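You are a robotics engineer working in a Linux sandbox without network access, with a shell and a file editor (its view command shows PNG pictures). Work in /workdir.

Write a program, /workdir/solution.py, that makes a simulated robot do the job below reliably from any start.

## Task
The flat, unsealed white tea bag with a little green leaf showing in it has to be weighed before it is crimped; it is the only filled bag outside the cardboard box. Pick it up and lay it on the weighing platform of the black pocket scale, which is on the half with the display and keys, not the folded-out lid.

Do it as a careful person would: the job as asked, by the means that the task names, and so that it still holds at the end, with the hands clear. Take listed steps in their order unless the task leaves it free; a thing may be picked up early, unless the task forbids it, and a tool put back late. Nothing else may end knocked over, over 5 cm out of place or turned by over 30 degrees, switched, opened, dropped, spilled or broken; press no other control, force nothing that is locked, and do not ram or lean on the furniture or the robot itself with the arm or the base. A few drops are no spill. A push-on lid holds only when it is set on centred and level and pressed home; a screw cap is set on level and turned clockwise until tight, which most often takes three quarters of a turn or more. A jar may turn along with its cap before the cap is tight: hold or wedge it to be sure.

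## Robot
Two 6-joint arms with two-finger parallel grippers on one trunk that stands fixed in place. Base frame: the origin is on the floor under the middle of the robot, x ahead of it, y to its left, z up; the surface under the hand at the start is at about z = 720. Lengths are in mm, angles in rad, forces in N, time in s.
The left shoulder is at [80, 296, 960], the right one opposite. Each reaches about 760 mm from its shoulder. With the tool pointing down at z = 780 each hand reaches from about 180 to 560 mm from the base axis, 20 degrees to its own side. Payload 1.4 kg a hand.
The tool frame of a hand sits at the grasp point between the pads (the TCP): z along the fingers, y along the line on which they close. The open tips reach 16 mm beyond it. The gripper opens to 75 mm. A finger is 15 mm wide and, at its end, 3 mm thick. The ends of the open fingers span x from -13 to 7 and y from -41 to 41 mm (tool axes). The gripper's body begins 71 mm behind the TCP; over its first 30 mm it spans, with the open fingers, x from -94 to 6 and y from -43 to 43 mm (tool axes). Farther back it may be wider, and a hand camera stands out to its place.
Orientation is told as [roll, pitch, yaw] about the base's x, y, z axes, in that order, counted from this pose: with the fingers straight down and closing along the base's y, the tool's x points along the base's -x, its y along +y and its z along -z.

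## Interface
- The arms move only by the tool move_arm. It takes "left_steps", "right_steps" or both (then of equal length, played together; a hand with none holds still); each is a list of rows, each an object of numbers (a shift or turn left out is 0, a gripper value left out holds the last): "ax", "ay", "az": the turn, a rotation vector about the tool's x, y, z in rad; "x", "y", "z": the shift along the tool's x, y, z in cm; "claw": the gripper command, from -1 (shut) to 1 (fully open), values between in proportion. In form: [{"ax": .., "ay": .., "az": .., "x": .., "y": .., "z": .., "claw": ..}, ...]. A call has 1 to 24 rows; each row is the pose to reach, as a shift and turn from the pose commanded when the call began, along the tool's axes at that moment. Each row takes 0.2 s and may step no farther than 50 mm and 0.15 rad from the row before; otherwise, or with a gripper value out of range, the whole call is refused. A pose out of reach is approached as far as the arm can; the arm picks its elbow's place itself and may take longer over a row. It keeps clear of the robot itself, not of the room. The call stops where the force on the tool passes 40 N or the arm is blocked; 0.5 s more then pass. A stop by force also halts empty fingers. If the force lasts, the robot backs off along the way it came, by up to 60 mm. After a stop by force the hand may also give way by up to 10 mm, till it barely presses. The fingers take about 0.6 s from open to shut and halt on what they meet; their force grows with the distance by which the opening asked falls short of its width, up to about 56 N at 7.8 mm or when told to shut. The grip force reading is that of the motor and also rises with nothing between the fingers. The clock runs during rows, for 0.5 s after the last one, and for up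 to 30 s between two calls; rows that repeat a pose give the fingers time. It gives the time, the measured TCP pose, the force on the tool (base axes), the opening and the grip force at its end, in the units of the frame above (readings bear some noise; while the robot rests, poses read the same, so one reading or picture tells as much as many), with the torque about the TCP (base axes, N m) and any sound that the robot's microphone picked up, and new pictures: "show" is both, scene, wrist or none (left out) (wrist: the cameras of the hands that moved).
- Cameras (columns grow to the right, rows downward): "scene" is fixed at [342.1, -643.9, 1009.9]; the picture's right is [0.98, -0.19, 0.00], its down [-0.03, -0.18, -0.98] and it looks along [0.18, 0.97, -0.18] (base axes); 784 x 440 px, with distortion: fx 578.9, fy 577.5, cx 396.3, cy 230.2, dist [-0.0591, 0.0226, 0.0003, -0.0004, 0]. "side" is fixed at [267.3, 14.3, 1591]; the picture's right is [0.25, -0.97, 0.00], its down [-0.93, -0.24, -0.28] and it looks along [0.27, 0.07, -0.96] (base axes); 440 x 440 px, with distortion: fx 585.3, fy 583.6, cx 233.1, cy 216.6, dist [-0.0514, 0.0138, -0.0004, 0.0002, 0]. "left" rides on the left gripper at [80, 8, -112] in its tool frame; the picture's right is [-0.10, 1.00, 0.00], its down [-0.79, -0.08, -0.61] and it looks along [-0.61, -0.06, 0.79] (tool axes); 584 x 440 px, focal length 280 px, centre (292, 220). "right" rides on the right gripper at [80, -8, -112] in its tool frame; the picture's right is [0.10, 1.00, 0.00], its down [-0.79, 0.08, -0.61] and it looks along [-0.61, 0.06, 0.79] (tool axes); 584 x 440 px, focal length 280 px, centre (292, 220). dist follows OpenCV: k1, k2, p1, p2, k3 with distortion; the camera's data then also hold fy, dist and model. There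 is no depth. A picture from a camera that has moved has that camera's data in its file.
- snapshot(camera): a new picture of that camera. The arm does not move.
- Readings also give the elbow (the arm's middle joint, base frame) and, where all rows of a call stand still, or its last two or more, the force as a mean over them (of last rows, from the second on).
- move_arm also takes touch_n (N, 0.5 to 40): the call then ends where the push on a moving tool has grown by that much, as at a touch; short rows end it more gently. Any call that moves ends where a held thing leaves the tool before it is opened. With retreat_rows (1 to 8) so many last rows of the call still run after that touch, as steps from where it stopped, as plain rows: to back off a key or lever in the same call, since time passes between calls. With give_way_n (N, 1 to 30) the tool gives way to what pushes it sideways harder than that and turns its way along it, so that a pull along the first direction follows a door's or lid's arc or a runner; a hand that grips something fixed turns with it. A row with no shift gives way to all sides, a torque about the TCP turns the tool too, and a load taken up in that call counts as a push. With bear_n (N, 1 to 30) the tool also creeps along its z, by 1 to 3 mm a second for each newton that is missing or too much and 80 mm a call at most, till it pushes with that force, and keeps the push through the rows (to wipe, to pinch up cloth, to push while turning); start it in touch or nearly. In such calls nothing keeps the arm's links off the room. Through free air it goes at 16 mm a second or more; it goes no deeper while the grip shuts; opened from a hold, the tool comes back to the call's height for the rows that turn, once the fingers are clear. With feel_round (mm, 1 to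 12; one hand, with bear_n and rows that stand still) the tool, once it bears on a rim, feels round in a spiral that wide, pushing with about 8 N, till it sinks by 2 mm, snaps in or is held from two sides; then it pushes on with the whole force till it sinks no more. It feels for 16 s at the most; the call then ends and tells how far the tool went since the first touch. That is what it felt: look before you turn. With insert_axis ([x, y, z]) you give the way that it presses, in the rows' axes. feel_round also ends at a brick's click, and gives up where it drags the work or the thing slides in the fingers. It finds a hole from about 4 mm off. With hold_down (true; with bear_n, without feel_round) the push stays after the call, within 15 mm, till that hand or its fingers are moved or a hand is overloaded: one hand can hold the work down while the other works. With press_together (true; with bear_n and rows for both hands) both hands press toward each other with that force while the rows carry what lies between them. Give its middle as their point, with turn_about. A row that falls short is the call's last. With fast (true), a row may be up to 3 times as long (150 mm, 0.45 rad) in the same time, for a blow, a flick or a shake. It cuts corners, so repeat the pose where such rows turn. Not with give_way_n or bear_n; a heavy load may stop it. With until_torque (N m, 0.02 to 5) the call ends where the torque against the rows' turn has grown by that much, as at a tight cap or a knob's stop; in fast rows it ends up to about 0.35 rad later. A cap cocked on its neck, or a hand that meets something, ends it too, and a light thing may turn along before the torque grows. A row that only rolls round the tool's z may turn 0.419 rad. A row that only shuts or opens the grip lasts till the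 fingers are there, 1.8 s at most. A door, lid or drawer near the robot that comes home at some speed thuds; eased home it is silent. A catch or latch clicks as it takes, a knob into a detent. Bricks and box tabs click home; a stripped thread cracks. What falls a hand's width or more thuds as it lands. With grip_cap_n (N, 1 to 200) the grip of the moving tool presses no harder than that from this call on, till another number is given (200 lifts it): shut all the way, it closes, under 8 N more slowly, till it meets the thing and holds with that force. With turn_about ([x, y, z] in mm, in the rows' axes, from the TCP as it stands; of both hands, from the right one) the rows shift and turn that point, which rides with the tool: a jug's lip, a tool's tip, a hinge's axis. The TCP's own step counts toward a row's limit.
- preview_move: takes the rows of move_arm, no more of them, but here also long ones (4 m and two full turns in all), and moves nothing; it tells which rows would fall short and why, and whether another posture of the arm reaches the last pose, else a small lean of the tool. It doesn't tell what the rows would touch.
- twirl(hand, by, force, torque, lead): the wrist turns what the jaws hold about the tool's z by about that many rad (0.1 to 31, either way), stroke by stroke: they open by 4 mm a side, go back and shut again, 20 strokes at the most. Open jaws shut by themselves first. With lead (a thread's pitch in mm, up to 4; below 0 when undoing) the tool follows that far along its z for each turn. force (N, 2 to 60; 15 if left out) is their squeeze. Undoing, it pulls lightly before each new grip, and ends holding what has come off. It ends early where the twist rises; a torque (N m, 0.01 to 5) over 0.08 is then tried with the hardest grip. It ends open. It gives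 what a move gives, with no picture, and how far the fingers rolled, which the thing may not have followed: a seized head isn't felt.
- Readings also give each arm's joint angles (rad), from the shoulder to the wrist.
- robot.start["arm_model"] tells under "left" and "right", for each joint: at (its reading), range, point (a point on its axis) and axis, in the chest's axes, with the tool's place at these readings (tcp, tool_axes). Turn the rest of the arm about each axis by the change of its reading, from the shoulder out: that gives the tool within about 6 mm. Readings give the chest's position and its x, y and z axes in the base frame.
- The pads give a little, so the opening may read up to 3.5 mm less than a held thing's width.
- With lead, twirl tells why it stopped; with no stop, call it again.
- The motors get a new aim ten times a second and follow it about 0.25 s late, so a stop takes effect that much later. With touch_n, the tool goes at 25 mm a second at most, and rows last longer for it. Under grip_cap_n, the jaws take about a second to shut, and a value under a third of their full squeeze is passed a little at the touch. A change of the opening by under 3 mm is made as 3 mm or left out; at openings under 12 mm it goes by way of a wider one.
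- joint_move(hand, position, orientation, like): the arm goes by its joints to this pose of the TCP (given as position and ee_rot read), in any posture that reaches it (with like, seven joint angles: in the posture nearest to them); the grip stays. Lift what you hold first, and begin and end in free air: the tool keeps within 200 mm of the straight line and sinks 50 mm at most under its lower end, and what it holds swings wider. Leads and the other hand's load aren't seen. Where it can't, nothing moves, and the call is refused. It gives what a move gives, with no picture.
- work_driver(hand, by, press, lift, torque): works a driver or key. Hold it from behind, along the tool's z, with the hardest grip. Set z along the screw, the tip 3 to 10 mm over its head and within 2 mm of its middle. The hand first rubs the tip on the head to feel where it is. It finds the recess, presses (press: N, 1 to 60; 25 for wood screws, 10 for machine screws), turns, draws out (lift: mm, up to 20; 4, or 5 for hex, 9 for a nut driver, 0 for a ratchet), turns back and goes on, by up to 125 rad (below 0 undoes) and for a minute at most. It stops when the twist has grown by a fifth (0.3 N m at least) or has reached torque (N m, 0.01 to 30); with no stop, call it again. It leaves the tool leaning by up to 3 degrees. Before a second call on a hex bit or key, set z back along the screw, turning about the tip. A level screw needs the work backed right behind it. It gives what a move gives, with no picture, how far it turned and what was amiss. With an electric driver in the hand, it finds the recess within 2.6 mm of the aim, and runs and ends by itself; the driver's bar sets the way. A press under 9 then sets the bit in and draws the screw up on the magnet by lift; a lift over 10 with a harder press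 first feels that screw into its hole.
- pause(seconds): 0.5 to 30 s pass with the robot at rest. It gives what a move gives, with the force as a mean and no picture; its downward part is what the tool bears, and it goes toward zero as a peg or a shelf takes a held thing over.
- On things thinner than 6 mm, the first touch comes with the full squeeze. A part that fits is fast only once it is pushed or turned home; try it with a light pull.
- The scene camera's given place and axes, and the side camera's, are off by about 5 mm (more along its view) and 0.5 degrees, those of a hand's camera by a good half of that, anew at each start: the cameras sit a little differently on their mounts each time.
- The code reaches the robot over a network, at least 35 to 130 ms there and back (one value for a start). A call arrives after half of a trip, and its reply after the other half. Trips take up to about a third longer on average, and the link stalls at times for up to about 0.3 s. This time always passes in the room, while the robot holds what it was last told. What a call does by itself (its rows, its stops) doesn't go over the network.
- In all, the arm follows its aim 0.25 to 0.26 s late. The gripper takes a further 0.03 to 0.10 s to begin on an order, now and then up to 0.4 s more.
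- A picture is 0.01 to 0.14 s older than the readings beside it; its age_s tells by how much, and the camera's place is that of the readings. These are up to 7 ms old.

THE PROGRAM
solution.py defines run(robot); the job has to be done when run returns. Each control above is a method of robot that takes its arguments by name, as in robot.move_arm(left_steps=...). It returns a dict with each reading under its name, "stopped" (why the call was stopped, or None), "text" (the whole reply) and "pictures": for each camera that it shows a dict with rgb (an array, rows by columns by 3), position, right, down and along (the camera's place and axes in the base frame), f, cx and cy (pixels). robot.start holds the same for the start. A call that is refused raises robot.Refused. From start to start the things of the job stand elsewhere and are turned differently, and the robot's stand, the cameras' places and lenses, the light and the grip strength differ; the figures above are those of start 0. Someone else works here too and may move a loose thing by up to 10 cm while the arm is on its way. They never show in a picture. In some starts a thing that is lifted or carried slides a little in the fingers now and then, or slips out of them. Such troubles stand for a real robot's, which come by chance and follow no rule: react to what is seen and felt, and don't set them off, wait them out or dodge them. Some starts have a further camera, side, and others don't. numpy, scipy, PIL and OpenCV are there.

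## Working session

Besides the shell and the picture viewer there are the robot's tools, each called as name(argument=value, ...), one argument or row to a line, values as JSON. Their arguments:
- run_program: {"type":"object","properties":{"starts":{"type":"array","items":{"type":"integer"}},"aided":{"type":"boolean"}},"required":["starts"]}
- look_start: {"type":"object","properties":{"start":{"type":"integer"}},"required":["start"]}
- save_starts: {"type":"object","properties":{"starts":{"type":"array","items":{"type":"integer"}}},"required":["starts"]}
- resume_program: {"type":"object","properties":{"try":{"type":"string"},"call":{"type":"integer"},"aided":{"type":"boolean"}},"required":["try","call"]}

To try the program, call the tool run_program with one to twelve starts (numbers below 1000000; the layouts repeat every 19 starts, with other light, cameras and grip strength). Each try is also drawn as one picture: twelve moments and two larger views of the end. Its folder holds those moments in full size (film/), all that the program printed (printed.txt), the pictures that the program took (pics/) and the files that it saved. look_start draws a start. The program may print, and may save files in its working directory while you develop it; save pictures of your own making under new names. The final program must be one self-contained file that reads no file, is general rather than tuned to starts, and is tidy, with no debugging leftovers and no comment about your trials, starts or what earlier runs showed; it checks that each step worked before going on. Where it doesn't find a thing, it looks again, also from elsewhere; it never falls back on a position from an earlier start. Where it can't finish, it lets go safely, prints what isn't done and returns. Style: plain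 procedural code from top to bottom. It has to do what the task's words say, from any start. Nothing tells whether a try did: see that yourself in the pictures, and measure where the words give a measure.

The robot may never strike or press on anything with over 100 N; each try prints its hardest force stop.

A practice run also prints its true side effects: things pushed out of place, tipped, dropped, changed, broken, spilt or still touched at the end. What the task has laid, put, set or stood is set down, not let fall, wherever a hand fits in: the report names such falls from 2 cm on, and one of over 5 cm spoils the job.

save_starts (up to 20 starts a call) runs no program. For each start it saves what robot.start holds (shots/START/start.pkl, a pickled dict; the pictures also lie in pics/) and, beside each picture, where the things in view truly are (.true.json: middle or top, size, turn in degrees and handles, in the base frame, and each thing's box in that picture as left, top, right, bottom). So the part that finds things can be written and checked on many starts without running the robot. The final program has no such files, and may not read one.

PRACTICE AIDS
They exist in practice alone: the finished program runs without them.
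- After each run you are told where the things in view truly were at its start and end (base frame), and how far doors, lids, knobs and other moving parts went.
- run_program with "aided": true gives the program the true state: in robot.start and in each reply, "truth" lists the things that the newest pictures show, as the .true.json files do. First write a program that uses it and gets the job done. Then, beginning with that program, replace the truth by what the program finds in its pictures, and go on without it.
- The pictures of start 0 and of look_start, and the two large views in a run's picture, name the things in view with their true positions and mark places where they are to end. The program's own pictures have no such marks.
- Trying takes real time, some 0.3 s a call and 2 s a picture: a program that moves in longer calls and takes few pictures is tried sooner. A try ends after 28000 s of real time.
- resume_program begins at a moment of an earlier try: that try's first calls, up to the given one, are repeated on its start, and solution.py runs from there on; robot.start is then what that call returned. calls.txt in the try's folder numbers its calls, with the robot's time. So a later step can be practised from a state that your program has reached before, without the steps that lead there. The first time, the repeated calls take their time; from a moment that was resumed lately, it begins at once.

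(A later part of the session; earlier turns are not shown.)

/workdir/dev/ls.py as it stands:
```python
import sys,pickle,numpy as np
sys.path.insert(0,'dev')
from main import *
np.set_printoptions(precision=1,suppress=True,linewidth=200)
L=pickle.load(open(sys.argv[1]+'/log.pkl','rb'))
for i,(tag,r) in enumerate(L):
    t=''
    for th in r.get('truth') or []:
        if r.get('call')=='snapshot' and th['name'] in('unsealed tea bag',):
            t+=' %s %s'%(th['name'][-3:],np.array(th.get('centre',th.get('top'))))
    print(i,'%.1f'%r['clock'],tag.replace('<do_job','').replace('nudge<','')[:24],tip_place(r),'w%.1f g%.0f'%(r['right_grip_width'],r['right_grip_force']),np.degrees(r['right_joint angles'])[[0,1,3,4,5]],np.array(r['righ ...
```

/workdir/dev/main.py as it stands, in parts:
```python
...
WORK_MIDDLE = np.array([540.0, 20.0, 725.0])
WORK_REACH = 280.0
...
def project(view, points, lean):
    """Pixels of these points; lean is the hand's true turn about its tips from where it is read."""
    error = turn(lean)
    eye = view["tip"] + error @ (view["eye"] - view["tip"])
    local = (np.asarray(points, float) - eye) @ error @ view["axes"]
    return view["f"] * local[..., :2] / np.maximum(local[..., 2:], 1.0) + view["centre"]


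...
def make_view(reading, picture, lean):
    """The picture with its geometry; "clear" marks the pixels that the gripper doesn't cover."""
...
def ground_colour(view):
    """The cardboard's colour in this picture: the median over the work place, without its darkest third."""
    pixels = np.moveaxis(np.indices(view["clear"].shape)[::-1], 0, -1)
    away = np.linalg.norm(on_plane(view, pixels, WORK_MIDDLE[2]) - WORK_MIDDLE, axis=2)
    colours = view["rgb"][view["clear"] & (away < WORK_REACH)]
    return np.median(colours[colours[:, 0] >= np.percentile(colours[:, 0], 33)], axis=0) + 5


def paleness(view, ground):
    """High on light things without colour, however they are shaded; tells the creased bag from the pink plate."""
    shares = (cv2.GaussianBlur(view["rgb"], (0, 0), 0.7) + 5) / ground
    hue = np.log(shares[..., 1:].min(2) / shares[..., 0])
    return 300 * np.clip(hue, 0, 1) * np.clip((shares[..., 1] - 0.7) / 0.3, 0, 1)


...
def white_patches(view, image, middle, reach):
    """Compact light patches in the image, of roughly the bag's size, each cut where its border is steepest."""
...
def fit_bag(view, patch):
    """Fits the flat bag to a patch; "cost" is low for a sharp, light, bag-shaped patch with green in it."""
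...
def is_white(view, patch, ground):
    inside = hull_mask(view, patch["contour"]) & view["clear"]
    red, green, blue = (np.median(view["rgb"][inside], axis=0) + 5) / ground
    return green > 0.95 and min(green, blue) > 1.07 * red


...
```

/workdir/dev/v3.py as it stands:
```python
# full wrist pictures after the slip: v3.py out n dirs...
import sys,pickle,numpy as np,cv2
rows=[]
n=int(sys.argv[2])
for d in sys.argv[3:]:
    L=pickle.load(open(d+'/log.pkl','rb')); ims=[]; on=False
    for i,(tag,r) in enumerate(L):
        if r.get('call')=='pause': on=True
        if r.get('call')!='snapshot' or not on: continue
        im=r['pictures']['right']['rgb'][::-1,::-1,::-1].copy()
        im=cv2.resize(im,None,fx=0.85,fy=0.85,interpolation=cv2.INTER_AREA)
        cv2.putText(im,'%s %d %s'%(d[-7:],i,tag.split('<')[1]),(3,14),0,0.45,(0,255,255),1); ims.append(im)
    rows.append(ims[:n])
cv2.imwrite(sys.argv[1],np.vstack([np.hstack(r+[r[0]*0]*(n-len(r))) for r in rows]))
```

run_program(
  starts=[42,43,45,47,48,49],
  aided=true,
)

```text
start 42: the program ran to its end; ended at 138 s after 86 calls; force stops 1, the hardest at 40 N; side effects: none; picture: runs/015_start42/film.png
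truly, at the start (base frame, mm): unsealed tea bag middle [499.0, 113.0, 725.0], its own corners [[521.0, 153.0, 726.0], [467.0, 146.0, 726.0], [477.0, 76.0, 725.0], [531.0, 84.0, 725.0]], 100% lying open; scale platform top [663.0, -106.0, 740.0], turned -151.0 degrees; crimping iron jaw middle [501.0, -43.0, 735.0], turned to 16.0 degrees (shut 16.0, open 0.0); mini crimping iron middle [532.0, -62.0, 735.0], turned 93.0 degrees; scale lid middle [605.0, -123.0, 739.0], turned to 180.0 degrees (shut 0.0, open 180.0); leaf sack middle [627.0, -357.0, 908.0], turned -90.0 degrees; dried leaf middle [474.0, 26.0, 724.0], turned 45.0 degrees; dried leaf middle [486.0, 38.0, 724.0], turned 8.0 degrees; scale power key middle [624.0, -72.0, 737.0], slid to -0.0 (shut 0.0, open 2.0); scale tare key middle [629.0, -81.0, 737.0], slid to -0.0 (shut 0.0, open 2.0); dry stalk middle [647.0, -191.0, 724.0], turned -90.0 degrees; pocket scale middle [658.0, -94.0, 732.0], turned -151.0 degrees; crimping iron cord middle [552.0, -490.0, 729.0]; dried leaf middle [621.0, 354.0, 724.0], turned -28.0 degrees; plastic plate middle [665.0, 110.0, 734.0], turned -90.0 degrees; plastic spoon middle [669.0, 76.0, 730.0], turned 71.0 degrees
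truly, at the end (base frame, mm): unsealed tea bag middle [562.0, -14.0, 737.0], its own corners [[585.0, 6.0, 749.0], [539.0, 18.0, 740.0], [538.0, -38.0, 724.0], [590.0, -40.0, 732.0]], 66% lying open; scale platform top [663.0, -106.0, 740.0], turned -151.0 degrees; crimping iron jaw middle [501.0, -43.0, 735.0], turned to 16.0 degrees (shut 16.0, open 0.0); crimping iron switch middle [539.0, -81.0, 747.0], slid to 7.0 (shut 0.0, open 7.0); mini crimping iron middle [532.0, -62.0, 735.0], turned 93.0 degrees; dried leaf middle [474.0, 26.0, 724.0], turned 45.0 degrees; dried leaf middle [486.0, 38.0, 724.0], turned 8.0 degrees; scale lid middle [605.0, -123.0, 739.0], turned to 180.0 degrees (shut 0.0, open 180.0); scale power key middle [624.0, -72.0, 737.0], slid to -0.0 (shut 0.0, open 2.0); scale tare key middle [629.0, -81.0, 737.0], slid to -0.0 (shut 0.0, open 2.0); pocket scale middle [658.0, -94.0, 732.0], turned -151.0 degrees; plastic spoon middle [659.0, 60.0, 730.0], turned 72.0 degrees; plastic plate middle [654.0, 94.0, 734.0], turned -89.0 degrees; dry stalk middle [647.0, -191.0, 724.0], turned -90.0 degrees; dried leaf middle [621.0, 354.0, 724.0], turned -28.0 degrees; leaf sack middle [627.0, -357.0, 908.0], turned -90.0 degrees
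truly, parts that move: crimping iron jaw turns from 16 (shut) to 0 (open) degrees: 16 at the start, 16 to 16 on the way, 16 at the end; scale lid turns from 0 (shut) to 180 (open) degrees: 180 at the start, 180 to 180 on the way, 180 at the end; scale power key slides from 0 (shut) to 2 (open) mm: -0 at the start, -0 to -0 on the way, -0 at the end; scale tare key slides from 0 (shut) to 2 (open) mm: -0 at the start, -0 to -0 on the way, -0 at the end; crimping iron switch slides from 0 (shut) to 7 (open) mm: 7 at the start, 7 to 7 on the way, 7 at the end
touch 0.0 4.7
pinch 18 [498.6 139.3 738.4] flat True cost -17.9 1.6
LET GO at 0.5
slip [577.8  25.7 790.7]
touch 11.0 15.7
STOP ['go_to', 'lift_off'] stopped in row 5 (right hand): the force on the tool passed its limit at 40 N (the readings are from after the
pinch 18 [592.1  25.1 738.4] flat False cost -2.0 18.1
pinch 23 [606.2   9.3 725. ] flat False cost 2.6 23.0
pinch 28 [609.  14. 725.] flat False cost 2.2 28.1
pinch 33 [611.2  13.6 725. ] flat False cost 2.8 32.9
pinch 33 [611.5  13.6 725. ] flat False cost 1.9 32.9
pinch 33 [611.8  13.5 725. ] flat False cost 1.9 32.9
pinch 33 [611.6  13.8 725. ] flat False cost 1.1 32.9
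Not done: the tea bag does not lie on the middle of the platform.

start 43: the program ran to its end; ended at 110 s after 64 calls; force stops 0; side effects: none; picture: runs/015_start43/film.png
truly, at the start (base frame, mm): unsealed tea bag middle [499.0, 163.0, 725.0], its own corners [[521.0, 203.0, 726.0], [467.0, 196.0, 726.0], [477.0, 126.0, 725.0], [531.0, 134.0, 725.0]], 100% lying open; scale platform top [648.0, -29.0, 740.0], turned -20.0 degrees; dried leaf middle [486.0, 88.0, 724.0], turned 8.0 degrees; dried leaf middle [474.0, 76.0, 724.0], turned 45.0 degrees; dried leaf middle [552.0, 344.0, 724.0], turned -15.0 degrees; dried leaf middle [545.0, 398.0, 724.0], turned 15.0 degrees; crimping iron jaw middle [501.0, 7.0, 735.0], turned to 16.0 degrees (shut 16.0, open 0.0); mini crimping iron middle [532.0, -12.0, 735.0], turned 93.0 degrees; plastic plate middle [665.0, 160.0, 734.0], turned -90.0 degrees; dried leaf middle [621.0, 404.0, 724.0], turned -28.0 degrees; plastic spoon middle [669.0, 126.0, 730.0], turned 71.0 degrees; pocket scale middle [641.0, -41.0, 732.0], turned -20.0 degrees
truly, at the end (base frame, mm): unsealed tea bag middle [653.0, -29.0, 744.0], its own corners [[687.0, -10.0, 740.0], [635.0, 1.0, 744.0], [619.0, -42.0, 741.0], [667.0, -62.0, 746.0]], 76% lying open; scale platform top [648.0, -29.0, 740.0], turned -20.0 degrees; crimping iron jaw middle [501.0, 7.0, 735.0], turned to 16.0 degrees (shut 16.0, open 0.0); crimping iron switch middle [539.0, -31.0, 747.0], slid to 7.0 (shut 0.0, open 7.0); mini crimping iron middle [532.0, -12.0, 735.0], turned 93.0 degrees; dried leaf middle [474.0, 76.0, 724.0], turned 45.0 degrees; dried leaf middle [484.0, 87.0, 724.0], turned 3.0 degrees; pocket scale middle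 [641.0, -41.0, 732.0], turned -20.0 degrees; scale power key middle [647.0, -81.0, 737.0], slid to -0.0 (shut 0.0, open 2.0); scale tare key middle [650.0, -70.0, 737.0], slid to -0.0 (shut 0.0, open 2.0); dried leaf middle [552.0, 344.0, 724.0], turned -15.0 degrees; dried leaf middle [545.0, 398.0, 724.0], turned 15.0 degrees; scale lid middle [698.0, -62.0, 739.0], turned to 180.0 degrees (shut 0.0, open 180.0); plastic spoon middle [669.0, 126.0, 730.0], turned 71.0 degrees; plastic plate middle [665.0, 160.0, 734.0], turned -90.0 degrees; leaf sack middle [627.0, -307.0, 908.0], turned -90.0 degrees
truly, parts that move: crimping iron jaw turns from 16 (shut) to 0 (open) degrees: 16 at the start, 16 to 16 on the way, 16 at the end; scale power key slides from 0 (shut) to 2 (open) mm: -0 at the start, -0 to -0 on the way, -0 at the end; scale tare key slides from 0 (shut) to 2 (open) mm: -0 at the start, -0 to -0 on the way, -0 at the end; scale lid turns from 0 (shut) to 180 (open) degrees: 180 at the start, 180 to 180 on the way, 180 at the end; crimping iron switch slides from 0 (shut) to 7 (open) mm: 7 at the start, 7 to 7 on the way, 7 at the end
touch 0.0 4.1
pinch 18 [513.7 166.8 719.2] flat True cost -19.3 1.3
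LET GO at 0.3
slip [554.7 111.2 769.8]
touch 0.3 -12.6
pinch 18 [523.5 116.7 736.2] flat False cost -2.3 1.6
off [ 3.  -5.6  4. ] fit 0.93 cost -7.1
The tea bag lies on the weighing platform.

start 45: the program ran to its end; ended at 113 s after 59 calls; force stops 0; side effects: none; picture: runs/015_start45/film.png
truly, at the start (base frame, mm): unsealed tea bag middle [499.0, 163.0, 725.0], its own corners [[521.0, 203.0, 726.0], [467.0, 196.0, 726.0], [477.0, 126.0, 725.0], [531.0, 134.0, 725.0]], 100% lying open; scale platform top [630.0, -66.0, 740.0], turned -107.0 degrees; crimping iron jaw middle [501.0, 7.0, 735.0], turned to 16.0 degrees (shut 16.0, open 0.0); mini crimping iron middle [532.0, -12.0, 735.0], turned 93.0 degrees; scale power key middle [578.0, -68.0, 737.0], slid to -0.0 (shut 0.0, open 2.0); dried leaf middle [474.0, 76.0, 724.0], turned 45.0 degrees; dried leaf middle [486.0, 88.0, 724.0], turned 8.0 degrees; scale tare key middle [588.0, -71.0, 737.0], slid to -0.0 (shut 0.0, open 2.0); scale lid middle [600.0, -119.0, 739.0], turned to 180.0 degrees (shut 0.0, open 180.0); pocket scale middle [617.0, -60.0, 732.0], turned -107.0 degrees; leaf sack middle [627.0, -307.0, 908.0], turned -90.0 degrees; plastic plate middle [665.0, 160.0, 734.0], turned -90.0 degrees; plastic spoon middle [669.0, 126.0, 730.0], turned 71.0 degrees; crimping iron cord middle [552.0, -440.0, 729.0]; dried leaf middle [621.0, 404.0, 724.0], turned -28.0 degrees
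truly, at the end (base frame, mm): unsealed tea bag middle [631.0, -67.0, 743.0], its own corners [[665.0, -49.0, 741.0], [613.0, -39.0, 742.0], [597.0, -85.0, 745.0], [650.0, -94.0, 742.0]], 72% lying open; scale platform top [630.0, -66.0, 740.0], turned -107.0 degrees; crimping iron jaw middle [501.0, 7.0, 735.0], turned to 16.0 degrees (shut 16.0, open 0.0); crimping iron switch middle [539.0, -31.0, 747.0], slid to 7.0 (shut 0.0, open 7.0); mini crimping iron middle [532.0, -12.0, 735.0], turned 93.0 degrees; dried leaf middle [474.0, 76.0, 724.0], turned 45.0 degrees; scale power key middle [578.0, -68.0, 737.0], slid to -0.0 (shut 0.0, open 2.0); dried leaf middle [486.0, 88.0, 724.0], turned 8.0 degrees; scale tare key middle [588.0, -71.0, 737.0], slid to -0.0 (shut 0.0, open 2.0); scale lid middle [600.0, -118.0, 739.0], turned to 180.0 degrees (shut 0.0, open 180.0); pocket scale middle [617.0, -60.0, 732.0], turned -107.0 degrees; plastic spoon middle [669.0, 126.0, 730.0], turned 71.0 degrees; leaf sack middle [627.0, -307.0, 908.0], turned -90.0 degrees; plastic plate middle [665.0, 160.0, 734.0], turned -90.0 degrees; dried leaf middle [621.0, 404.0, 724.0], turned -28.0 degrees; filter bag pack middle [859.0, -20.0, 739.0], turned -85.0 degrees
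truly, parts that move: crimping iron jaw turns from 16 (shut) to 0 (open) degrees: 16 at the start, 16 to 16 on the way, 16 at the end; scale power key slides from 0 (shut) to 2 (open) mm: -0 at the start, -0 to -0 on the way, -0 at the end; scale tare key slides from 0 (shut) to 2 (open) mm: -0 at the start, -0 to -0 on the way, -0 at the end; scale lid turns from 0 (shut) to 180 (open) degrees: 180 at the start, 180 to 180 on the way, 180 at the end; crimping iron switch slides from 0 (shut) to 7 (open) mm: 7 at the start, 7 to 7 on the way, 7 at the end
touch 0.0 5.5
pinch 18 [502.8 177.3 730. ] flat True cost -19.3 1.6
LET GO at 0.0
slip [503.7 178.6 785.3]
touch -0.6 2.9
pinch 18 [493.9 174.5 732. ] flat False cost -3.6 1.6
off [-0.9 -1.7  4. ] fit 0.93 cost -2.5
The tea bag lies on the weighing platform.

start 47: the program ran to its end; ended at 109 s after 64 calls; force stops 0; side effects: none; picture: runs/015_start47/film.png
truly, at the start (base frame, mm): unsealed tea bag middle [499.0, 113.0, 725.0], its own corners [[521.0, 153.0, 726.0], [467.0, 146.0, 726.0], [477.0, 77.0, 725.0], [531.0, 84.0, 725.0]], 100% lying open; scale platform top [596.0, -81.0, 740.0], turned 1.0 degrees; crimping iron jaw middle [501.0, -43.0, 735.0], turned to 16.0 degrees (shut 16.0, open 0.0); mini crimping iron middle [532.0, -62.0, 735.0], turned 93.0 degrees; leaf sack middle [627.0, -357.0, 908.0], turned -90.0 degrees; scale power key middle [613.0, -130.0, 737.0], slid to -0.0 (shut 0.0, open 2.0); pocket scale middle [594.0, -95.0, 732.0], turned 1.0 degrees; scale tare key middle [613.0, -119.0, 737.0], slid to -0.0 (shut 0.0, open 2.0); dried leaf middle [474.0, 26.0, 724.0], turned 45.0 degrees; dried leaf middle [486.0, 38.0, 724.0], turned 8.0 degrees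; dry stalk middle [647.0, -191.0, 724.0], turned -90.0 degrees; scale lid middle [655.0, -94.0, 739.0], turned to 180.0 degrees (shut 0.0, open 180.0); crimping iron cord middle [553.0, -490.0, 729.0]; plastic plate middle [665.0, 110.0, 734.0], turned -90.0 degrees; plastic spoon middle [669.0, 76.0, 730.0], turned 71.0 degrees
truly, at the end (base frame, mm): unsealed tea bag middle [598.0, -76.0, 746.0], its own corners [[626.0, -68.0, 756.0], [582.0, -44.0, 743.0], [571.0, -101.0, 744.0], [619.0, -97.0, 759.0]], 65% lying open; scale platform top [596.0, -81.0, 740.0], turned 0.0 degrees; crimping iron jaw middle [497.0, -46.0, 735.0], turned to 16.0 degrees (shut 16.0, open 0.0); crimping iron switch middle [537.0, -82.0, 747.0], slid to 7.0 (shut 0.0, open 7.0); dried leaf middle [474.0, 26.0, 724.0], turned 45.0 degrees; mini crimping iron middle [529.0, -64.0, 735.0], turned 96.0 degrees; dried leaf middle [486.0, 38.0, 724.0], turned 8.0 degrees; pocket scale middle [594.0, -95.0, 732.0], turned 0.0 degrees; scale tare key middle [613.0, -119.0, 737.0], slid to -0.0 (shut 0.0, open 2.0); scale power key middle [613.0, -130.0, 737.0], slid to -0.0 (shut 0.0, open 2.0); scale lid middle [655.0, -94.0, 739.0], turned to 180.0 degrees (shut 0.0, open 180.0); dry stalk middle [647.0, -191.0, 724.0], turned -90.0 degrees; plastic spoon middle [674.0, 80.0, 730.0], turned 73.0 degrees; plastic plate middle [669.0, 114.0, 734.0], turned -89.0 degrees; dried leaf middle [621.0, 355.0, 724.0], turned -28.0 degrees; leaf sack middle [627.0, -357.0, 908.0], turned -90.0 degrees
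truly, parts that move: crimping iron jaw turns from 16 (shut) to 0 (open) degrees: 16 at the start, 16 to 16 on the way, 16 at the end; scale power key slides from 0 (shut) to 2 (open) mm: -0 at the start, -0 to -0 on the way, -0 at the end; scale tare key slides from 0 (shut) to 2 (open) mm: -0 at the start, -0 to -0 on the way, -0 at the end; scale lid turns from 0 (shut) to 180 (open) degrees: 180 at the start, 180 to 180 on the way, 180 at the end; crimping iron switch slides from 0 (shut) to 7 (open) mm: 7 at the start, 7 to 7 on the way, 7 at the end
touch 0.0 3.3
pinch 18 [512.3 127.3 729.3] flat True cost -19.3 1.6
LET GO at 0.5
slip [551.6  28.9 781.1]
touch 8.5 -12.2
pinch 18 [542.   27.  753.3] flat False cost -6.6 1.9
off [13.4  4.9  4. ] fit 0.77 cost -6.4
The tea bag lies on the weighing platform.

start 48: the program ran to its end; ended at 69 s after 40 calls; force stops 0; side effects: none; picture: runs/015_start48/film.png
truly, at the start (base frame, mm): unsealed tea bag middle [499.0, 163.0, 725.0], its own corners [[521.0, 203.0, 726.0], [467.0, 196.0, 726.0], [477.0, 127.0, 725.0], [531.0, 134.0, 725.0]], 100% lying open; scale platform top [654.0, -47.0, 740.0], turned -105.0 degrees; dried leaf middle [474.0, 76.0, 724.0], turned 45.0 degrees; dried leaf middle [486.0, 88.0, 724.0], turned 8.0 degrees; crimping iron jaw middle [501.0, 7.0, 735.0], turned to 16.0 degrees (shut 16.0, open 0.0); dried leaf middle [551.0, 344.0, 724.0], turned -15.0 degrees; dried leaf middle [545.0, 398.0, 724.0], turned 15.0 degrees; mini crimping iron middle [532.0, -12.0, 735.0], turned 93.0 degrees; plastic plate middle [665.0, 160.0, 734.0], turned -90.0 degrees; plastic spoon middle [669.0, 126.0, 730.0], turned 71.0 degrees; dried leaf middle [621.0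, 405.0, 724.0], turned -28.0 degrees; scale power key middle [602.0, -51.0, 737.0], slid to -0.0 (shut 0.0, open 2.0); scale tare key middle [613.0, -54.0, 737.0], slid to -0.0 (shut 0.0, open 2.0)
truly, at the end (base frame, mm): unsealed tea bag middle [570.0, 111.0, 735.0], its own corners [[605.0, 128.0, 728.0], [555.0, 151.0, 733.0], [540.0, 85.0, 746.0], [592.0, 81.0, 731.0]], 88% lying open; scale platform top [654.0, -47.0, 740.0], turned -105.0 degrees; crimping iron jaw middle [501.0, 7.0, 735.0], turned to 16.0 degrees (shut 16.0, open 0.0); crimping iron switch middle [539.0, -31.0, 747.0], slid to 7.0 (shut 0.0, open 7.0); mini crimping iron middle [532.0, -12.0, 735.0], turned 93.0 degrees; dried leaf middle [474.0, 76.0, 724.0], turned 45.0 degrees; dried leaf middle [486.0, 88.0, 724.0], turned 8.0 degrees; scale power key middle [602.0, -51.0, 737.0], slid to -0.0 (shut 0.0, open 2.0); scale tare key middle [613.0, -54.0, 737.0], slid to -0.0 (shut 0.0, open 2.0); scale lid middle [626.0, -101.0, 739.0], turned to 180.0 degrees (shut 0.0, open 180.0); pocket scale middle [641.0, -42.0, 732.0], turned -105.0 degrees; dried leaf middle [551.0, 344.0, 724.0], turned -15.0 degrees; dried leaf middle [545.0, 398.0, 724.0], turned 15.0 degrees; plastic spoon middle [669.0, 126.0, 730.0], turned 71.0 degrees; plastic plate middle [665.0, 160.0, 734.0], turned -90.0 degrees; leaf sack middle [627.0, -307.0, 908.0], turned -90.0 degrees
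truly, parts that move: crimping iron jaw turns from 16 (shut) to 0 (open) degrees: 16 at the start, 16 to 16 on the way, 16 at the end; scale power key slides from 0 (shut) to 2 (open) mm: -0 at the start, -0 to -0 on the way, -0 at the end; scale tare key slides from 0 (shut) to 2 (open) mm: -0 at the start, -0 to -0 on the way, -0 at the end; scale lid turns from 0 (shut) to 180 (open) degrees: 180 at the start, 180 to 180 on the way, 180 at the end; crimping iron switch slides from 0 (shut) to 7 (open) mm: 7 at the start, 7 to 7 on the way, 7 at the end
touch 0.0 3.8
pinch 18 [506.9 177.2 734.5] flat True cost -19.5 1.3
LET GO at 0.3
slip [548.3 113.1 785.1]
Not done: the tea bag was not found, and is not known to lie on the scale.

start 49: the program ran to its end; ended at 174 s after 98 calls; force stops 0; side effects: none; picture: runs/015_start49/film.png
truly, at the start (base frame, mm): unsealed tea bag middle [499.0, 113.0, 725.0], its own corners [[521.0, 153.0, 726.0], [467.0, 146.0, 726.0], [477.0, 76.0, 725.0], [531.0, 84.0, 725.0]], 100% lying open; scale platform top [628.0, -118.0, 740.0], turned -97.0 degrees; crimping iron jaw middle [501.0, -43.0, 735.0], turned to 16.0 degrees (shut 16.0, open 0.0); mini crimping iron middle [532.0, -62.0, 735.0], turned 93.0 degrees; scale power key middle [578.0, -129.0, 737.0], slid to -0.0 (shut 0.0, open 2.0); scale tare key middle [588.0, -130.0, 737.0], slid to -0.0 (shut 0.0, open 2.0); dried leaf middle [474.0, 26.0, 724.0], turned 45.0 degrees; scale lid middle [608.0, -175.0, 739.0], turned to 180.0 degrees (shut 0.0, open 180.0); leaf sack middle [627.0, -357.0, 908.0], turned -90.0 degrees; dried leaf middle [486.0, 38.0, 724.0], turned 8.0 degrees; pocket scale middle [615.0, -114.0, 732.0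], turned -97.0 degrees; crimping iron cord middle [552.0, -490.0, 729.0]
truly, at the end (base frame, mm): unsealed tea bag middle [627.0, -119.0, 743.0], its own corners [[661.0, -102.0, 741.0], [610.0, -87.0, 741.0], [596.0, -140.0, 741.0], [644.0, -147.0, 754.0]], 75% lying open; scale platform top [629.0, -118.0, 740.0], turned -97.0 degrees; crimping iron jaw middle [501.0, -43.0, 735.0], turned to 16.0 degrees (shut 16.0, open 0.0); dried leaf middle [474.0, 26.0, 724.0], turned 45.0 degrees; crimping iron switch middle [539.0, -81.0, 747.0], slid to 7.0 (shut 0.0, open 7.0); dried leaf middle [483.0, 38.0, 724.0], turned 10.0 degrees; mini crimping iron middle [532.0, -62.0, 735.0], turned 93.0 degrees; scale power key middle [578.0, -129.0, 737.0], slid to -0.0 (shut 0.0, open 2.0); scale tare key middle [589.0, -130.0, 737.0], slid to -0.0 (shut 0.0, open 2.0); pocket scale middle [615.0, -114.0, 732.0], turned -97.0 degrees; scale lid middle [608.0, -174.0, 739.0], turned to 180.0 degrees (shut 0.0, open 180.0); dried leaf middle [545.0, 348.0, 724.0], turned 15.0 degrees; plastic spoon middle [669.0, 76.0, 730.0], turned 71.0 degrees; plastic plate middle [665.0, 110.0, 734.0], turned -90.0 degrees; dried leaf middle [601.0, 428.0, 724.0], turned -55.0 degrees; dried leaf middle [621.0, 354.0, 724.0], turned -28.0 degrees
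truly, parts that move: crimping iron jaw turns from 16 (shut) to 0 (open) degrees: 16 at the start, 16 to 16 on the way, 16 at the end; scale power key slides from 0 (shut) to 2 (open) mm: -0 at the start, -0 to -0 on the way, -0 at the end; scale tare key slides from 0 (shut) to 2 (open) mm: -0 at the start, -0 to -0 on the way, -0 at the end; scale lid turns from 0 (shut) to 180 (open) degrees: 180 at the start, 180 to 180 on the way, 180 at the end; crimping iron switch slides from 0 (shut) to 7 (open) mm: 7 at the start, 7 to 7 on the way, 7 at the end
touch 0.0 3.0
pinch 18 [509.  117.4 724.1] flat True cost -18.7 1.4
LET GO at 0.3
slip [544.3  50.5 775.6]
touch -1.9 -12.9
pinch 18 [512.2  50.3 738.1] flat False cost -1.7 1.4
touch 13.3 1.8
pinch 18 [ 642.6 -116.3  738.7] flat False cost -2.5 1.4
off [-0.8 -2.3  4. ] fit 0.84 cost -2.7
The tea bag lies on the weighing platform.
```

```bash
cd /workdir; python dev/ls.py runs/015_start42 | sed -n 28,62p | cut -c1-190; python dev/v3.py /tmp/v.png 3 runs/015_start42 runs/015_start48
```

```text
27 49.0 set_fingers<go_to<delive [577.8  25.7 790.7] w0.0 g39 [32.4 62.6 53.6 27.9 93.4] [ 3.1  2.4 -0.7] 
28 50.2 set_fingers [577.8  25.8 790.9] w18.1 g0 [32.5 62.6 53.6 27.9 93.4] [ 2.   1.8 -1.4] 
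29 52.2 go_to<go_to<look_at<loca [516.9   6.  820.8] w18.1 g0 [ 35.5  46.9  74.9  26.3 101. ] [ 5.3  3.8 -1. ] 
30 52.2 look<look_at<locate_bag [516.9   6.  820.8] w18.1 g0 [ 35.5  46.9  74.9  26.3 101. ] [ 5.3  3.8 -1. ]  bag [567.  -4. 734.]
31 54.5 go_to<go_to<look_at<sigh [517.5  76.1 835.5] w18.1 g0 [ 42.1  53.9  60.2  31.1 105.8] [-4.7 -5.1 -0.2] 
32 54.5 look<look_at<sight_from_ [517.5  76.1 835.5] w18.1 g0 [ 42.1  53.9  60.2  31.1 105.8] [-4.7 -5.1 -0.2]  bag [567.  -4. 734.]
33 55.8 set_fingers<pick_up [517.4  76.2 835.5] w18.1 g0 [ 42.1  53.9  60.2  31.1 105.8] [-4.9 -6.3 -0.2] 
34 58.4 go_to<go_to<pick_up [592.   26.5 772.4] w18.1 g0 [32.3 67.8 47.9 28.1 96.3] [-9.4 -4.9  0.5] 
35 60.0 go_to<go_to<touch_down<p [591.7  26.2 760.9] w18.1 g0 [32.2 69.4 47.1 28.  96. ] [-6.6 -3.4  0.8] 
36 61.6 go_to<go_to<touch_down<p [597.1  29.3 757. ] w18.1 g0 [32.2 70.5 46.3 26.5 95.9] [1.4 2.4 1.3] 
37 63.2 go_to<go_to<touch_down<p [599.1  31.4 754.1] w17.8 g0 [32.2 70.9 46.6 25.1 95.8] [-3.2 -2.1  3. ] 
38 64.8 go_to<go_to<press<pick_u [609.7  39.8 766.1] w17.8 g0 [32.3 76.9 31.5 34.3 96. ] [-9.9 -7.   3.7] 
39 66.1 set_fingers<pick_up [596.8  30.2 749. ] w0.0 g39 [32.3 77.9 31.7 37.1 96.1] [-12.5  -7.4   1.6] 
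40 67.3 set_fingers<pick_up [597.2  30.2 749. ] w18.1 g0 [32.3 78.1 31.2 37.4 96.2] [-2.9 -2.2  1.9] 
41 68.9 go_to<go_to<lift_off<pic [599.1  32.4 755. ] w18.1 g0 [32.3 78.3 29.7 38.2 96.1] [-12.2  -7.6   2.2] 
42 70.9 go_to<go_to<lift_off<pic [598.5  31.2 758.1] w18.1 g0 [32.3 77.7 30.2 38.4 96.1] [10.9  6.5 -1.3] 
43 72.8 go_to<go_to<lift_off<pic [576.5  15.9 769.2] w18.1 g0 [32.1 75.3 30.3 46.5 95.9] [-7.1 -5.  -4.1] 
44 74.8 go_to<go_to<look_at<loca [536.6   0.7 829.9] w18.1 g0 [33.2 45.9 76.2 21.4 96.9] [10.5  6.  -1.4] 
45 74.8 look<look_at<locate_bag [536.6   0.7 829.9] w18.1 g0 [33.2 45.9 76.2 21.4 96.9] [10.5  6.  -1.4]  bag [562. -14. 737.]
46 77.7 go_to<go_to<look_at<loca [597.2 -94.6 847.4] w18.1 g0 [20.7 43.4 79.  15.8 91.8] [-3.5 -0.5 -0.5] 
47 77.7 look<look_at<locate_bag [597.2 -94.6 847.4] w18.1 g0 [20.7 43.4 79.  15.8 91.8] [-3.5 -0.5 -0.5]  bag [562. -14. 737.]
48 81.3 go_to<go_to<look_around< [454.4 -17.2 887.3] w18.1 g0 [36.4 35.3 76.3 44.1 96.1] [-0.3 -2.  -2.2] 
49 81.3 look<look_around<locate_ [454.4 -17.2 887.3] w18.1 g0 [36.4 35.3 76.3 44.1 96.1] [-0.3 -2.  -2.2]  bag [562. -14. 737.]
50 84.5 go_to<go_to<look_at<loca [532.7  10.7 834. ] w18.1 g0 [ 36.2  44.3  79.6  17.7 105.4] [-4.4 -4.   0.6] 
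51 84.5 look<look_at<locate_bag [532.7  10.7 834. ] w18.1 g0 [ 36.2  44.3  79.6  17.7 105.4] [-4.4 -4.   0.6]  bag [562. -14. 737.]
52 86.9 go_to<go_to<look_at<sigh [541.2  71.2 842.2] w18.1 g0 [ 41.2  53.4  62.2  25.1 109.2] [-1.5 -2.5 -0.2] 
53 86.9 look<look_at<sight_from_ [541.2  71.2 842.2] w18.1 g0 [ 41.2  53.4  62.2  25.1 109.2] [-1.5 -2.5 -0.2]  bag [562. -14. 737.]
54 88.3 set_fingers<pick_up [541.1  70.8 842. ] w23.0 g0 [ 41.1  53.4  62.2  25.2 109.2] [-4.7 -4.6 -0.4] 
55 91.0 go_to<go_to<pick_up [621.7  19.3 786.7] w23.0 g0 [ 32.   66.7  50.3  21.  104.6] [-1.9 -0.4  0.9] 
56 93.4 go_to<go_to<look_at<loca [545.8   1.2 821.7] w23.0 g0 [ 34.8  46.2  79.8  14.8 106. ] [ 5.   3.8 -1.3] 
57 93.4 look<look_at<locate_bag [545.8   1.2 821.7] w23.0 g0 [ 34.8  46.2  79.8  14.8 106. ] [ 5.   3.8 -1.3]  bag [562. -14. 737.]
58 95.8 go_to<go_to<look_at<sigh [542.8  77.3 841.6] w23.0 g0 [ 42.1  53.9  62.1  23.7 111.5] [-4.5 -4.3  0.7] 
59 95.8 look<look_at<sight_from_ [542.8  77.3 841.6] w23.0 g0 [ 42.1  53.9  62.1  23.7 111.5] [-4.5 -4.3  0.7]  bag [562. -14. 737.]
60 97.2 set_fingers<pick_up [542.8  77.3 841.6] w28.1 g0 [ 42.   54.   62.   23.8 111.4] [-5.4 -5.9  0.1] 
61 99.8 go_to<go_to<pick_up [624.1  23.9 787.3] w28.1 g0 [ 32.4  67.1  50.   19.9 104.9] [-2.7 -0.9  0.4] 
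```

View /tmp/v.png

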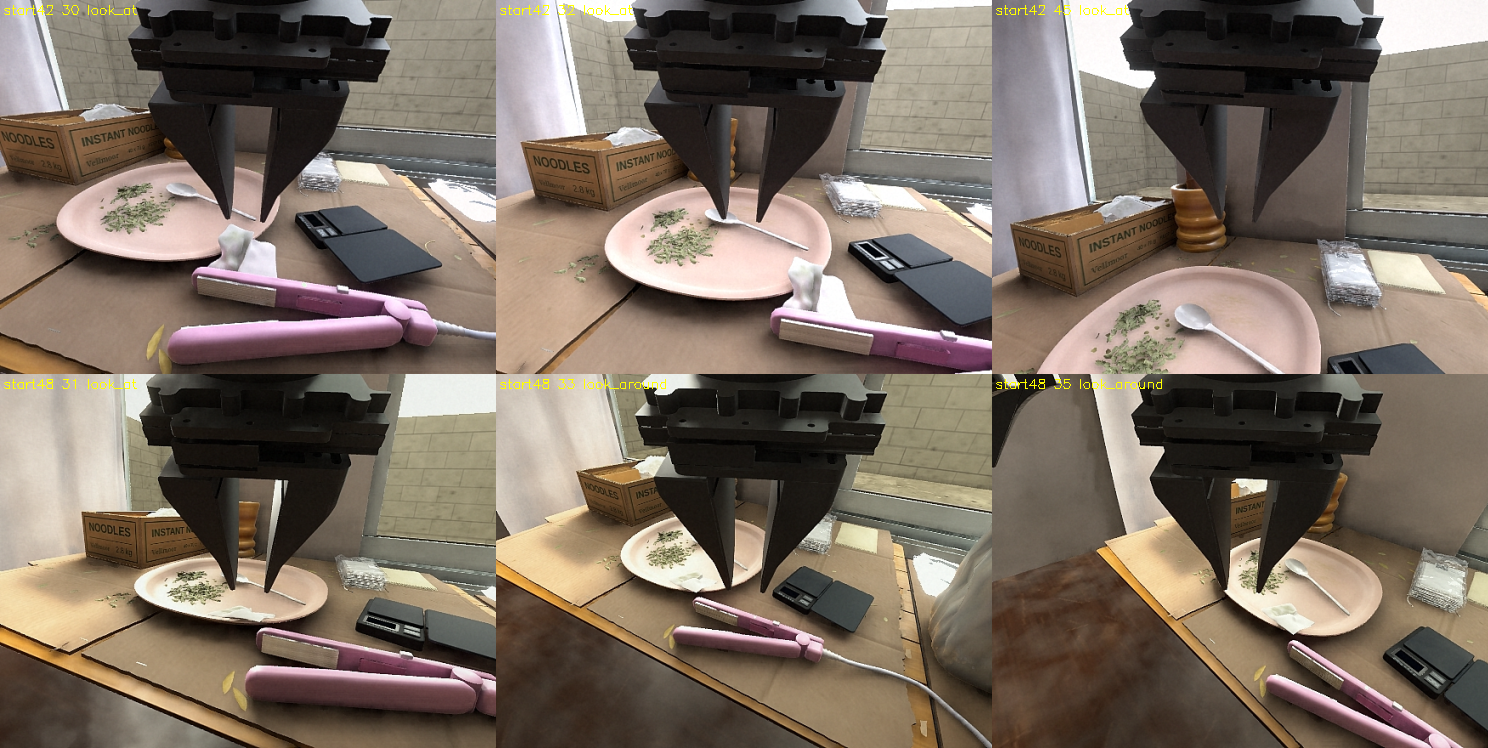

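```bash
cd /workdir; python - <<'E'
import pickle,sys,numpy as np
sys.path.insert(0,'dev')
from main import *
L=pickle.load(open('runs/015_start42/log.pkl','rb'))
print(L[43][1]['text']); print(L[38][1]['text'][:600])
E
cat dev/c1.py; grep -ho "STOP.*" runs/0{09,10,11,12,13,14,15}*/printed.txt | cut -c1-120 | sort | uniq -c
```

```text
clock: 72.8
left_position: [331.6, 338.3, 920.8]
left_ee_rot: [0.001, -0.086, -0.395]
left_wrist_force: [0.2, -0.4, -0.1]
left_ft_torque: [0.03, 0.02, 0.03]
left_grip_width: 75.1
left_grip_force: 0.0
left_joint angles: [-0.089, 0.11, 0.0, 1.934, 1.019, 1.532, -0.482]
left_elbow: [108.9, 304.0, 1222.1]
right_position: [573.5, 14.6, 785.6]
right_ee_rot: [0.028, -0.496, 0.283]
right_wrist_force: [-7.1, -5.0, -4.1]
right_ft_torque: [-0.07, 0.12, -0.04]
right_grip_width: 18.1
right_grip_force: 0.0
right_joint angles: [0.56, 1.314, 0.0, 0.529, 0.812, 1.674, 0.244]
right_elbow: [293.1, -154.0, 1027.0]
right joints allow a turn about the tool's z of: [1.745, -2.269]
chest position: [-0.1, 0.2, 960.1]
chest axes: [[1.0, 0.0, 0.0], [0.0, 1.0, 0.0], [0.0, 0.0, 1.0]]
stops so far: 1, the hardest at 40 N
stopped in row 5 (right hand): the force on the tool passed its limit at 40 N (the readings are from after the stop); the commanded pose is now the measured one
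clock: 64.8
left_position: [331.7, 338.2, 920.9]
left_ee_rot: [0.001, -0.087, -0.395]
left_wrist_force: [1.5, -1.3, 0.1]
left_mean force: [1.32, -0.29, -0.29]
left_ft_torque: [0.01, 0.02, 0.02]
left_grip_width: 75.1
left_grip_force: 0.1
left_joint angles: [-0.089, 0.11, 0.0, 1.934, 1.019, 1.532, -0.483]
left_elbow: [108.9, 304.0, 1222.1]
right_position: [604.5, 37.0, 781.8]
right_ee_rot: [0.086, -0.653, 0.255]
right_wrist_force: [-9.9, -7.0, 3.7]
right_mean force: [-10.87, -6.84, 3.98]
right_ft_torque: [0.01, -0.05, 0.05]
right_grip_width: 17.8
right_grip_force: 0.1
right_joint angles: [0.564,
import sys,pickle,numpy as np
sys.path.insert(0,'dev')
from main import *
import kin
np.set_printoptions(precision=1,suppress=True,linewidth=200,sign=' ',floatmode='fixed')
L=pickle.load(open(sys.argv[1]+'/log.pkl','rb')); r=L[0][1]
P=np.array(r['right_position']); A=hand_axes(r); ix=[0,1,3,4,5,6]; qp=np.array(r['right_joint angles'])
for i,(tag,r) in enumerate(L[1:],1):
    rows=r['kw'].get('right_steps')
    if not rows: continue
    w=rows[-1]; P=P+A@(10*np.array([w.get(k,0) for k in 'xyz'])); A=A@turn([w.get(k,0) for k in('ax','ay','az')])
    if r['stopped']: P=np.array(r['right_position']); A=hand_axes(r)
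    q=np.array(r['right_joint angles']); p0,R0=kin.fk('right',q)
    qc,res=kin.ik('right',p0+P-r['right_position'],A@hand_axes(r).T@R0,q)
    print('%3d %-18s'%(i,tag.replace('nudge<','')[:18]),'cmd-meas',P+A@TIP-tip_place(r),'dq',np.degrees(qc-q)[ix],'moved',np.degrees(q-qp)[[1,3,4]],'fz %.1f'%r['right_wrist_force'][2],'%.0f'%res); qp=q
      1 STOP ['go_to', 'lift_off'] stopped in row 5 (right hand): the force on the tool passed its limit at 40 N (the readings a
      1 STOP ['go_to', 'look_around'] stopped in row 5 (right hand): the held thing left the tool; the commanded pose is now the
      1 STOP ['press', 'touch_down'] stopped in row 21 (right hand): the arm was blocked; the commanded pose is now the measured
      1 STOP ['press', 'touch_down'] stopped in row 6 (right hand): the arm was blocked; the commanded pose is now the measured 
```

```bash
cd /workdir; python dev/c1.py runs/015_start42 | sed -n 19,40p; python - <<'E'
import pickle,sys,numpy as np
L=pickle.load(open('runs/015_start42/log.pkl','rb'))
for i in (30,32,45,47,49,51,53): r=L[i][1]; print(i,r['right_position'],r['right_ee_rot'],r['pictures']['right']['position'],r['pictures']['right']['along'],r['lean'].round(3))
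E
```

```text
 25 set_fingers<go_to< cmd-meas [  3.1   1.0  10.4] dq [-0.2 -1.1  0.3 -0.4 -0.4 -0.2] moved [ 0.0  0.1  0.0] fz -2.1 0
 27 set_fingers<go_to< cmd-meas [  3.3   1.1  10.5] dq [-0.2 -1.1  0.2 -0.3 -0.4 -0.2] moved [-0.1  0.1 -0.1] fz -0.7 0
 28 set_fingers<do_job cmd-meas [  3.3   1.0  10.3] dq [-0.2 -1.1  0.2 -0.4 -0.4 -0.2] moved [ 0.0  0.0  0.0] fz -1.4 0
 29 go_to<go_to<look_a cmd-meas [ 0.9  3.1  8.2] dq [ 0.3 -0.8 -0.1 -0.0  0.3  0.3] moved [-15.7  21.3  -1.6] fz -1.0 0
 31 go_to<go_to<look_a cmd-meas [-2.7  0.3 -5.6] dq [ 0.3  0.5  0.0  0.2  0.3  0.2] moved [  7.0 -14.7   4.8] fz -0.2 0
 33 set_fingers<pick_u cmd-meas [-2.6  0.2 -5.6] dq [ 0.3  0.5  0.0  0.2  0.3  0.2] moved [ 0.0  0.0  0.0] fz -0.2 0
 34 go_to<go_to<pick_u cmd-meas [ 0.1 -1.4 -6.0] dq [-0.2  1.0 -0.9  0.4 -0.2 -0.3] moved [ 13.9 -12.3  -3.0] fz 0.5 0
 35 go_to<go_to<touch_ cmd-meas [ 0.4 -2.1 -6.6] dq [-0.2  1.1 -0.9  0.4 -0.0 -0.1] moved [ 1.6 -0.8 -0.1] fz 0.8 0
 36 go_to<go_to<touch_ cmd-meas [ -4.7  -6.1 -14.7] dq [-0.2  1.0  0.5  0.1  0.1 -0.2] moved [ 1.1 -0.8 -1.5] fz 1.3 0
 37 go_to<go_to<touch_ cmd-meas [-10.2 -11.1 -23.7] dq [-0.3  1.7  0.5  1.2  0.3 -0.4] moved [ 0.4  0.3 -1.4] fz 3.0 0
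 38 go_to<go_to<press< cmd-meas [-16.7 -12.2 -29.3] dq [ 0.0  2.1  0.3  2.8  0.5  0.0] moved [  6.0 -15.1   9.2] fz 3.7 0
 39 set_fingers<pick_u cmd-meas [ -3.8  -2.6 -12.2] dq [ 0.1  1.0  0.3 -0.1  0.3  0.2] moved [ 1.0  0.2  2.8] fz 1.6 0
 40 set_fingers<pick_u cmd-meas [ -4.2  -2.6 -12.2] dq [ 0.1  0.6  1.2 -0.7  0.2 -0.1] moved [ 0.2 -0.5  0.3] fz 1.9 0
 41 go_to<go_to<lift_o cmd-meas [-1.9 -2.2 -5.9] dq [-0.0  0.0  1.1 -0.6  0.1  0.1] moved [ 0.2 -1.5  0.8] fz 2.2 0
 42 go_to<go_to<lift_o cmd-meas [  5.1   3.0  15.1] dq [-0.0 -1.4  0.1 -0.4  0.1  0.1] moved [-0.6  0.5  0.2] fz -1.3 0
 43 go_to<go_to<lift_o cmd-meas [ 0.0  0.0  0.0] dq [ 0.0  0.0  0.0  0.0  0.0  0.0] moved [-2.4  0.1  8.1] fz -4.1 0
 44 go_to<go_to<look_a cmd-meas [-4.6  0.3 -2.6] dq [ 0.3  0.1 -0.1  0.9 -0.1  0.0] moved [-29.4  45.9 -25.1] fz -1.4 0
 46 go_to<go_to<look_a cmd-meas [ -6.7  -7.4 -22.0] dq [-0.3  2.7 -1.8  3.2  0.3 -0.8] moved [-2.5  2.8 -5.6] fz -0.5 0
 48 go_to<go_to<look_a cmd-meas [-4.4 -2.8 -7.3] dq [ 0.0  2.6 -3.2  4.1 -0.1 -0.0] moved [-8.1 -2.7 28.3] fz -2.2 0
 50 go_to<go_to<look_a cmd-meas [ -5.6  -4.2 -21.7] dq [-0.1  2.9 -1.7  2.5 -0.2  0.3] moved [  9.0   3.3 -26.4] fz 0.6 0
 52 go_to<go_to<look_a cmd-meas [-10.5  -4.7 -27.6] dq [ 0.2  3.2 -1.8  3.3 -0.3  0.9] moved [  9.1 -17.4   7.4] fz -0.2 0
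 54 set_fingers<pick_u cmd-meas [-10.3  -4.3 -27.4] dq [ 0.2  3.2 -1.9  3.3 -0.3  0.8] moved [ 0.0  0.0  0.1] fz -0.4 0
30 [512.5, 4.3, 836.9] [0.061, -0.583, 0.157] [388.8 -29.3 885.8] [ 0.9122  0.2558 -0.3202] [ 0.045  0.072 -0.034]
32 [512.0, 74.0, 851.2] [0.082, -0.654, 0.14] [385.1  39.5 890.5] [ 0.9328  0.259  -0.2505] [ 0.045  0.072 -0.034]
45 [531.5, -1.8, 845.7] [0.075, -0.642, 0.253] [410.6 -48.9 888.5] [ 0.898   0.3573 -0.2568] [ 0.045  0.072 -0.034]
47 [590.8, -97.3, 862.6] [0.105, -0.724, 0.157] [ 463.2 -136.9  892.6] [ 0.9382  0.2941 -0.182 ] [ 0.045  0.072 -0.034]
49 [452.4, -18.2, 903.9] [0.017, -0.437, 0.342] [343.2 -67.1 971.5] [ 0.8091  0.3672 -0.459 ] [ 0.045  0.072 -0.034]
51 [526.3, 8.7, 849.3] [0.108, -0.707, 0.047] [395.6 -16.7 881.5] [ 0.9613  0.1915 -0.1981] [ 0.045  0.072 -0.034]
53 [534.2, 69.0, 857.3] [0.122, -0.743, 0.037] [402.4  43.6 884.3] [ 0.9688  0.1892 -0.16  ] [ 0.045  0.072 -0.034]
```

```bash
cd /workdir; python - <<'E'
import pickle,sys,numpy as np,cv2
sys.path.insert(0,'dev')
from main import *
L=pickle.load(open('runs/015_start42/log.pkl','rb'))
ims=[]
for i in (4,30,45,47,49,51):
    r=L[i][1]; v=make_view(r,r['pictures']['right'],r['lean']); im=r['pictures']['right']['rgb'][...,::-1].copy()
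    for t in r['truth']:
        if t['name'] in('plastic plate','pocket scale','unsealed tea bag'): cv2.circle(im,tuple(map(int,project(v,t['centre'],v['lean']))),6,(0,0,255),2)
    im=im[::-1,::-1].copy(); cv2.putText(im,'%d %s age %s'%(i,np.round(r['right_ee_rot'],2),r['pictures']['right'].get('age_s')),(3,14),0,0.5,(0,0,255),1); ims.append(cv2.resize(im,None,fx=0.8,fy=0.8))
cv2.imwrite('/tmp/v.png',np.vstack([np.hstack(ims[:3]),np.hstack(ims[3:])]))
print(L[44][1]['text'][-300:]); print(L[44][1]['kw']['right_steps'][-1],len(L[44][1]['kw']['right_steps']))
E
```

```text
t_joint angles: [0.579, 0.801, 0.0, 1.33, 0.374, 1.691, 0.262]
right_elbow: [235.2, -185.0, 1143.9]
right joints allow a turn about the tool's z of: [1.745, -2.269]
chest position: [-0.1, 0.2, 960.1]
chest axes: [[1.0, 0.0, 0.0], [0.0, 1.0, 0.0], [0.0, 0.0, 1.0]]
stops so far: 1, the hardest at 40 N
{'x': 1.5649789353746575, 'y': -0.02970630603347606, 'z': -7.398480600517568, 'ax': -0.029806630587964004, 'ay': -0.13017951393098653, 'az': 0.012455563634663493} 7
```

View /tmp/v.png

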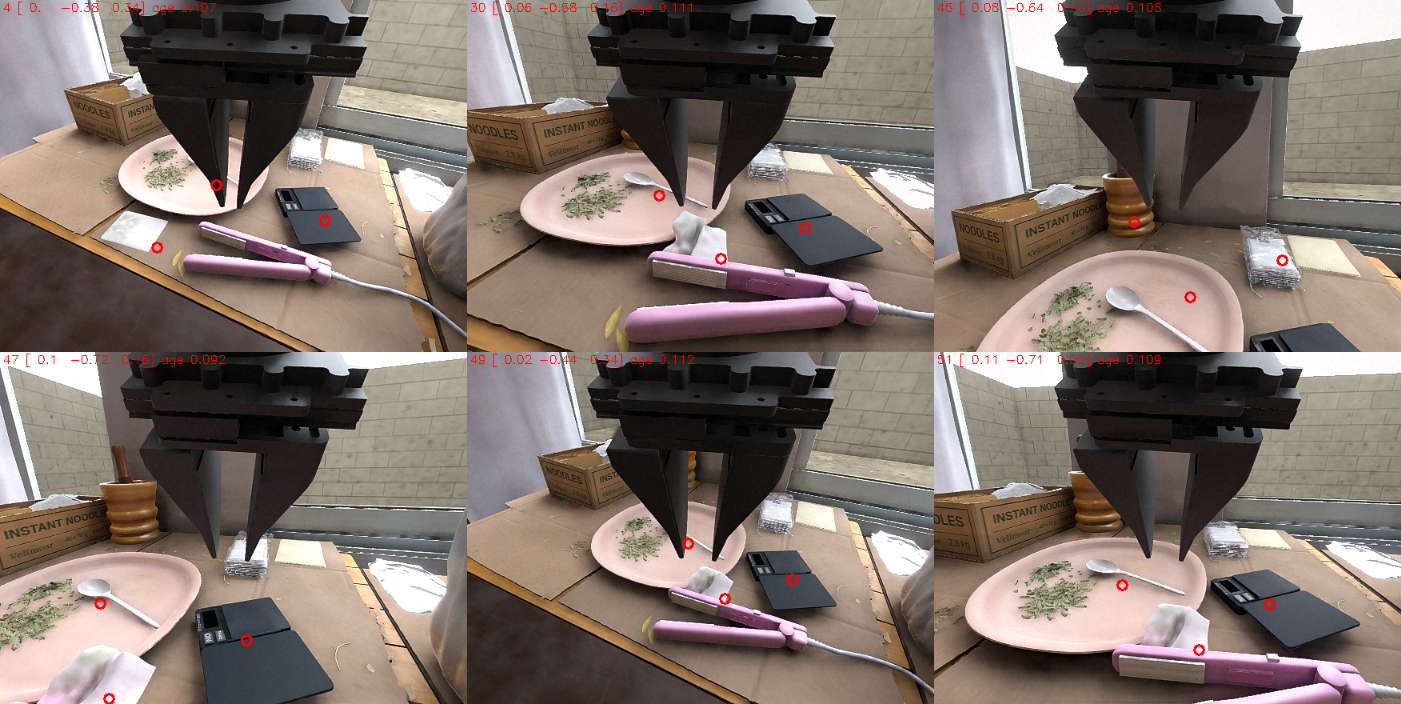

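```bash
cd /workdir; python - <<'E'
import pickle,sys,numpy as np,cv2
sys.path.insert(0,'dev')
from main import *
L=pickle.load(open('runs/015_start48/log.pkl','rb'))
rows=[]
for i in (31,33,35,37,39):
    r=L[i][1]; v=make_view(r,r['pictures']['right'],r['lean']); g=ground_colour(v); P=paleness(v,g)
    t=[t for t in r['truth'] if t['name']=='unsealed tea bag']
    if not t: continue
    x,y=project(v,t[0]['centre'],v['lean'])
    for p in white_patches(v,P,WORK_MIDDLE,WORK_REACH): print(i,p['centre'].round(),is_white(v,p,g),fit_bag(v,p)['cost'])
    rows.append(np.vstack([cv2.resize(cv2.getRectSubPix(np.uint8(np.clip(im,0,255)),(150,110),(x,y))[::-1,::-1],None,fx=2,fy=2) for im in (v['rgb'][...,::-1],np.dstack([P*4*(0.4+0.6*v['clear'])]*3))]))
cv2.imwrite('/tmp/v.png',np.hstack(rows))
E
```

```text
35 [592. 140. 725.] True 5.091102499371743
37 [ 669. -170.  725.] False 13.492663033879575
```

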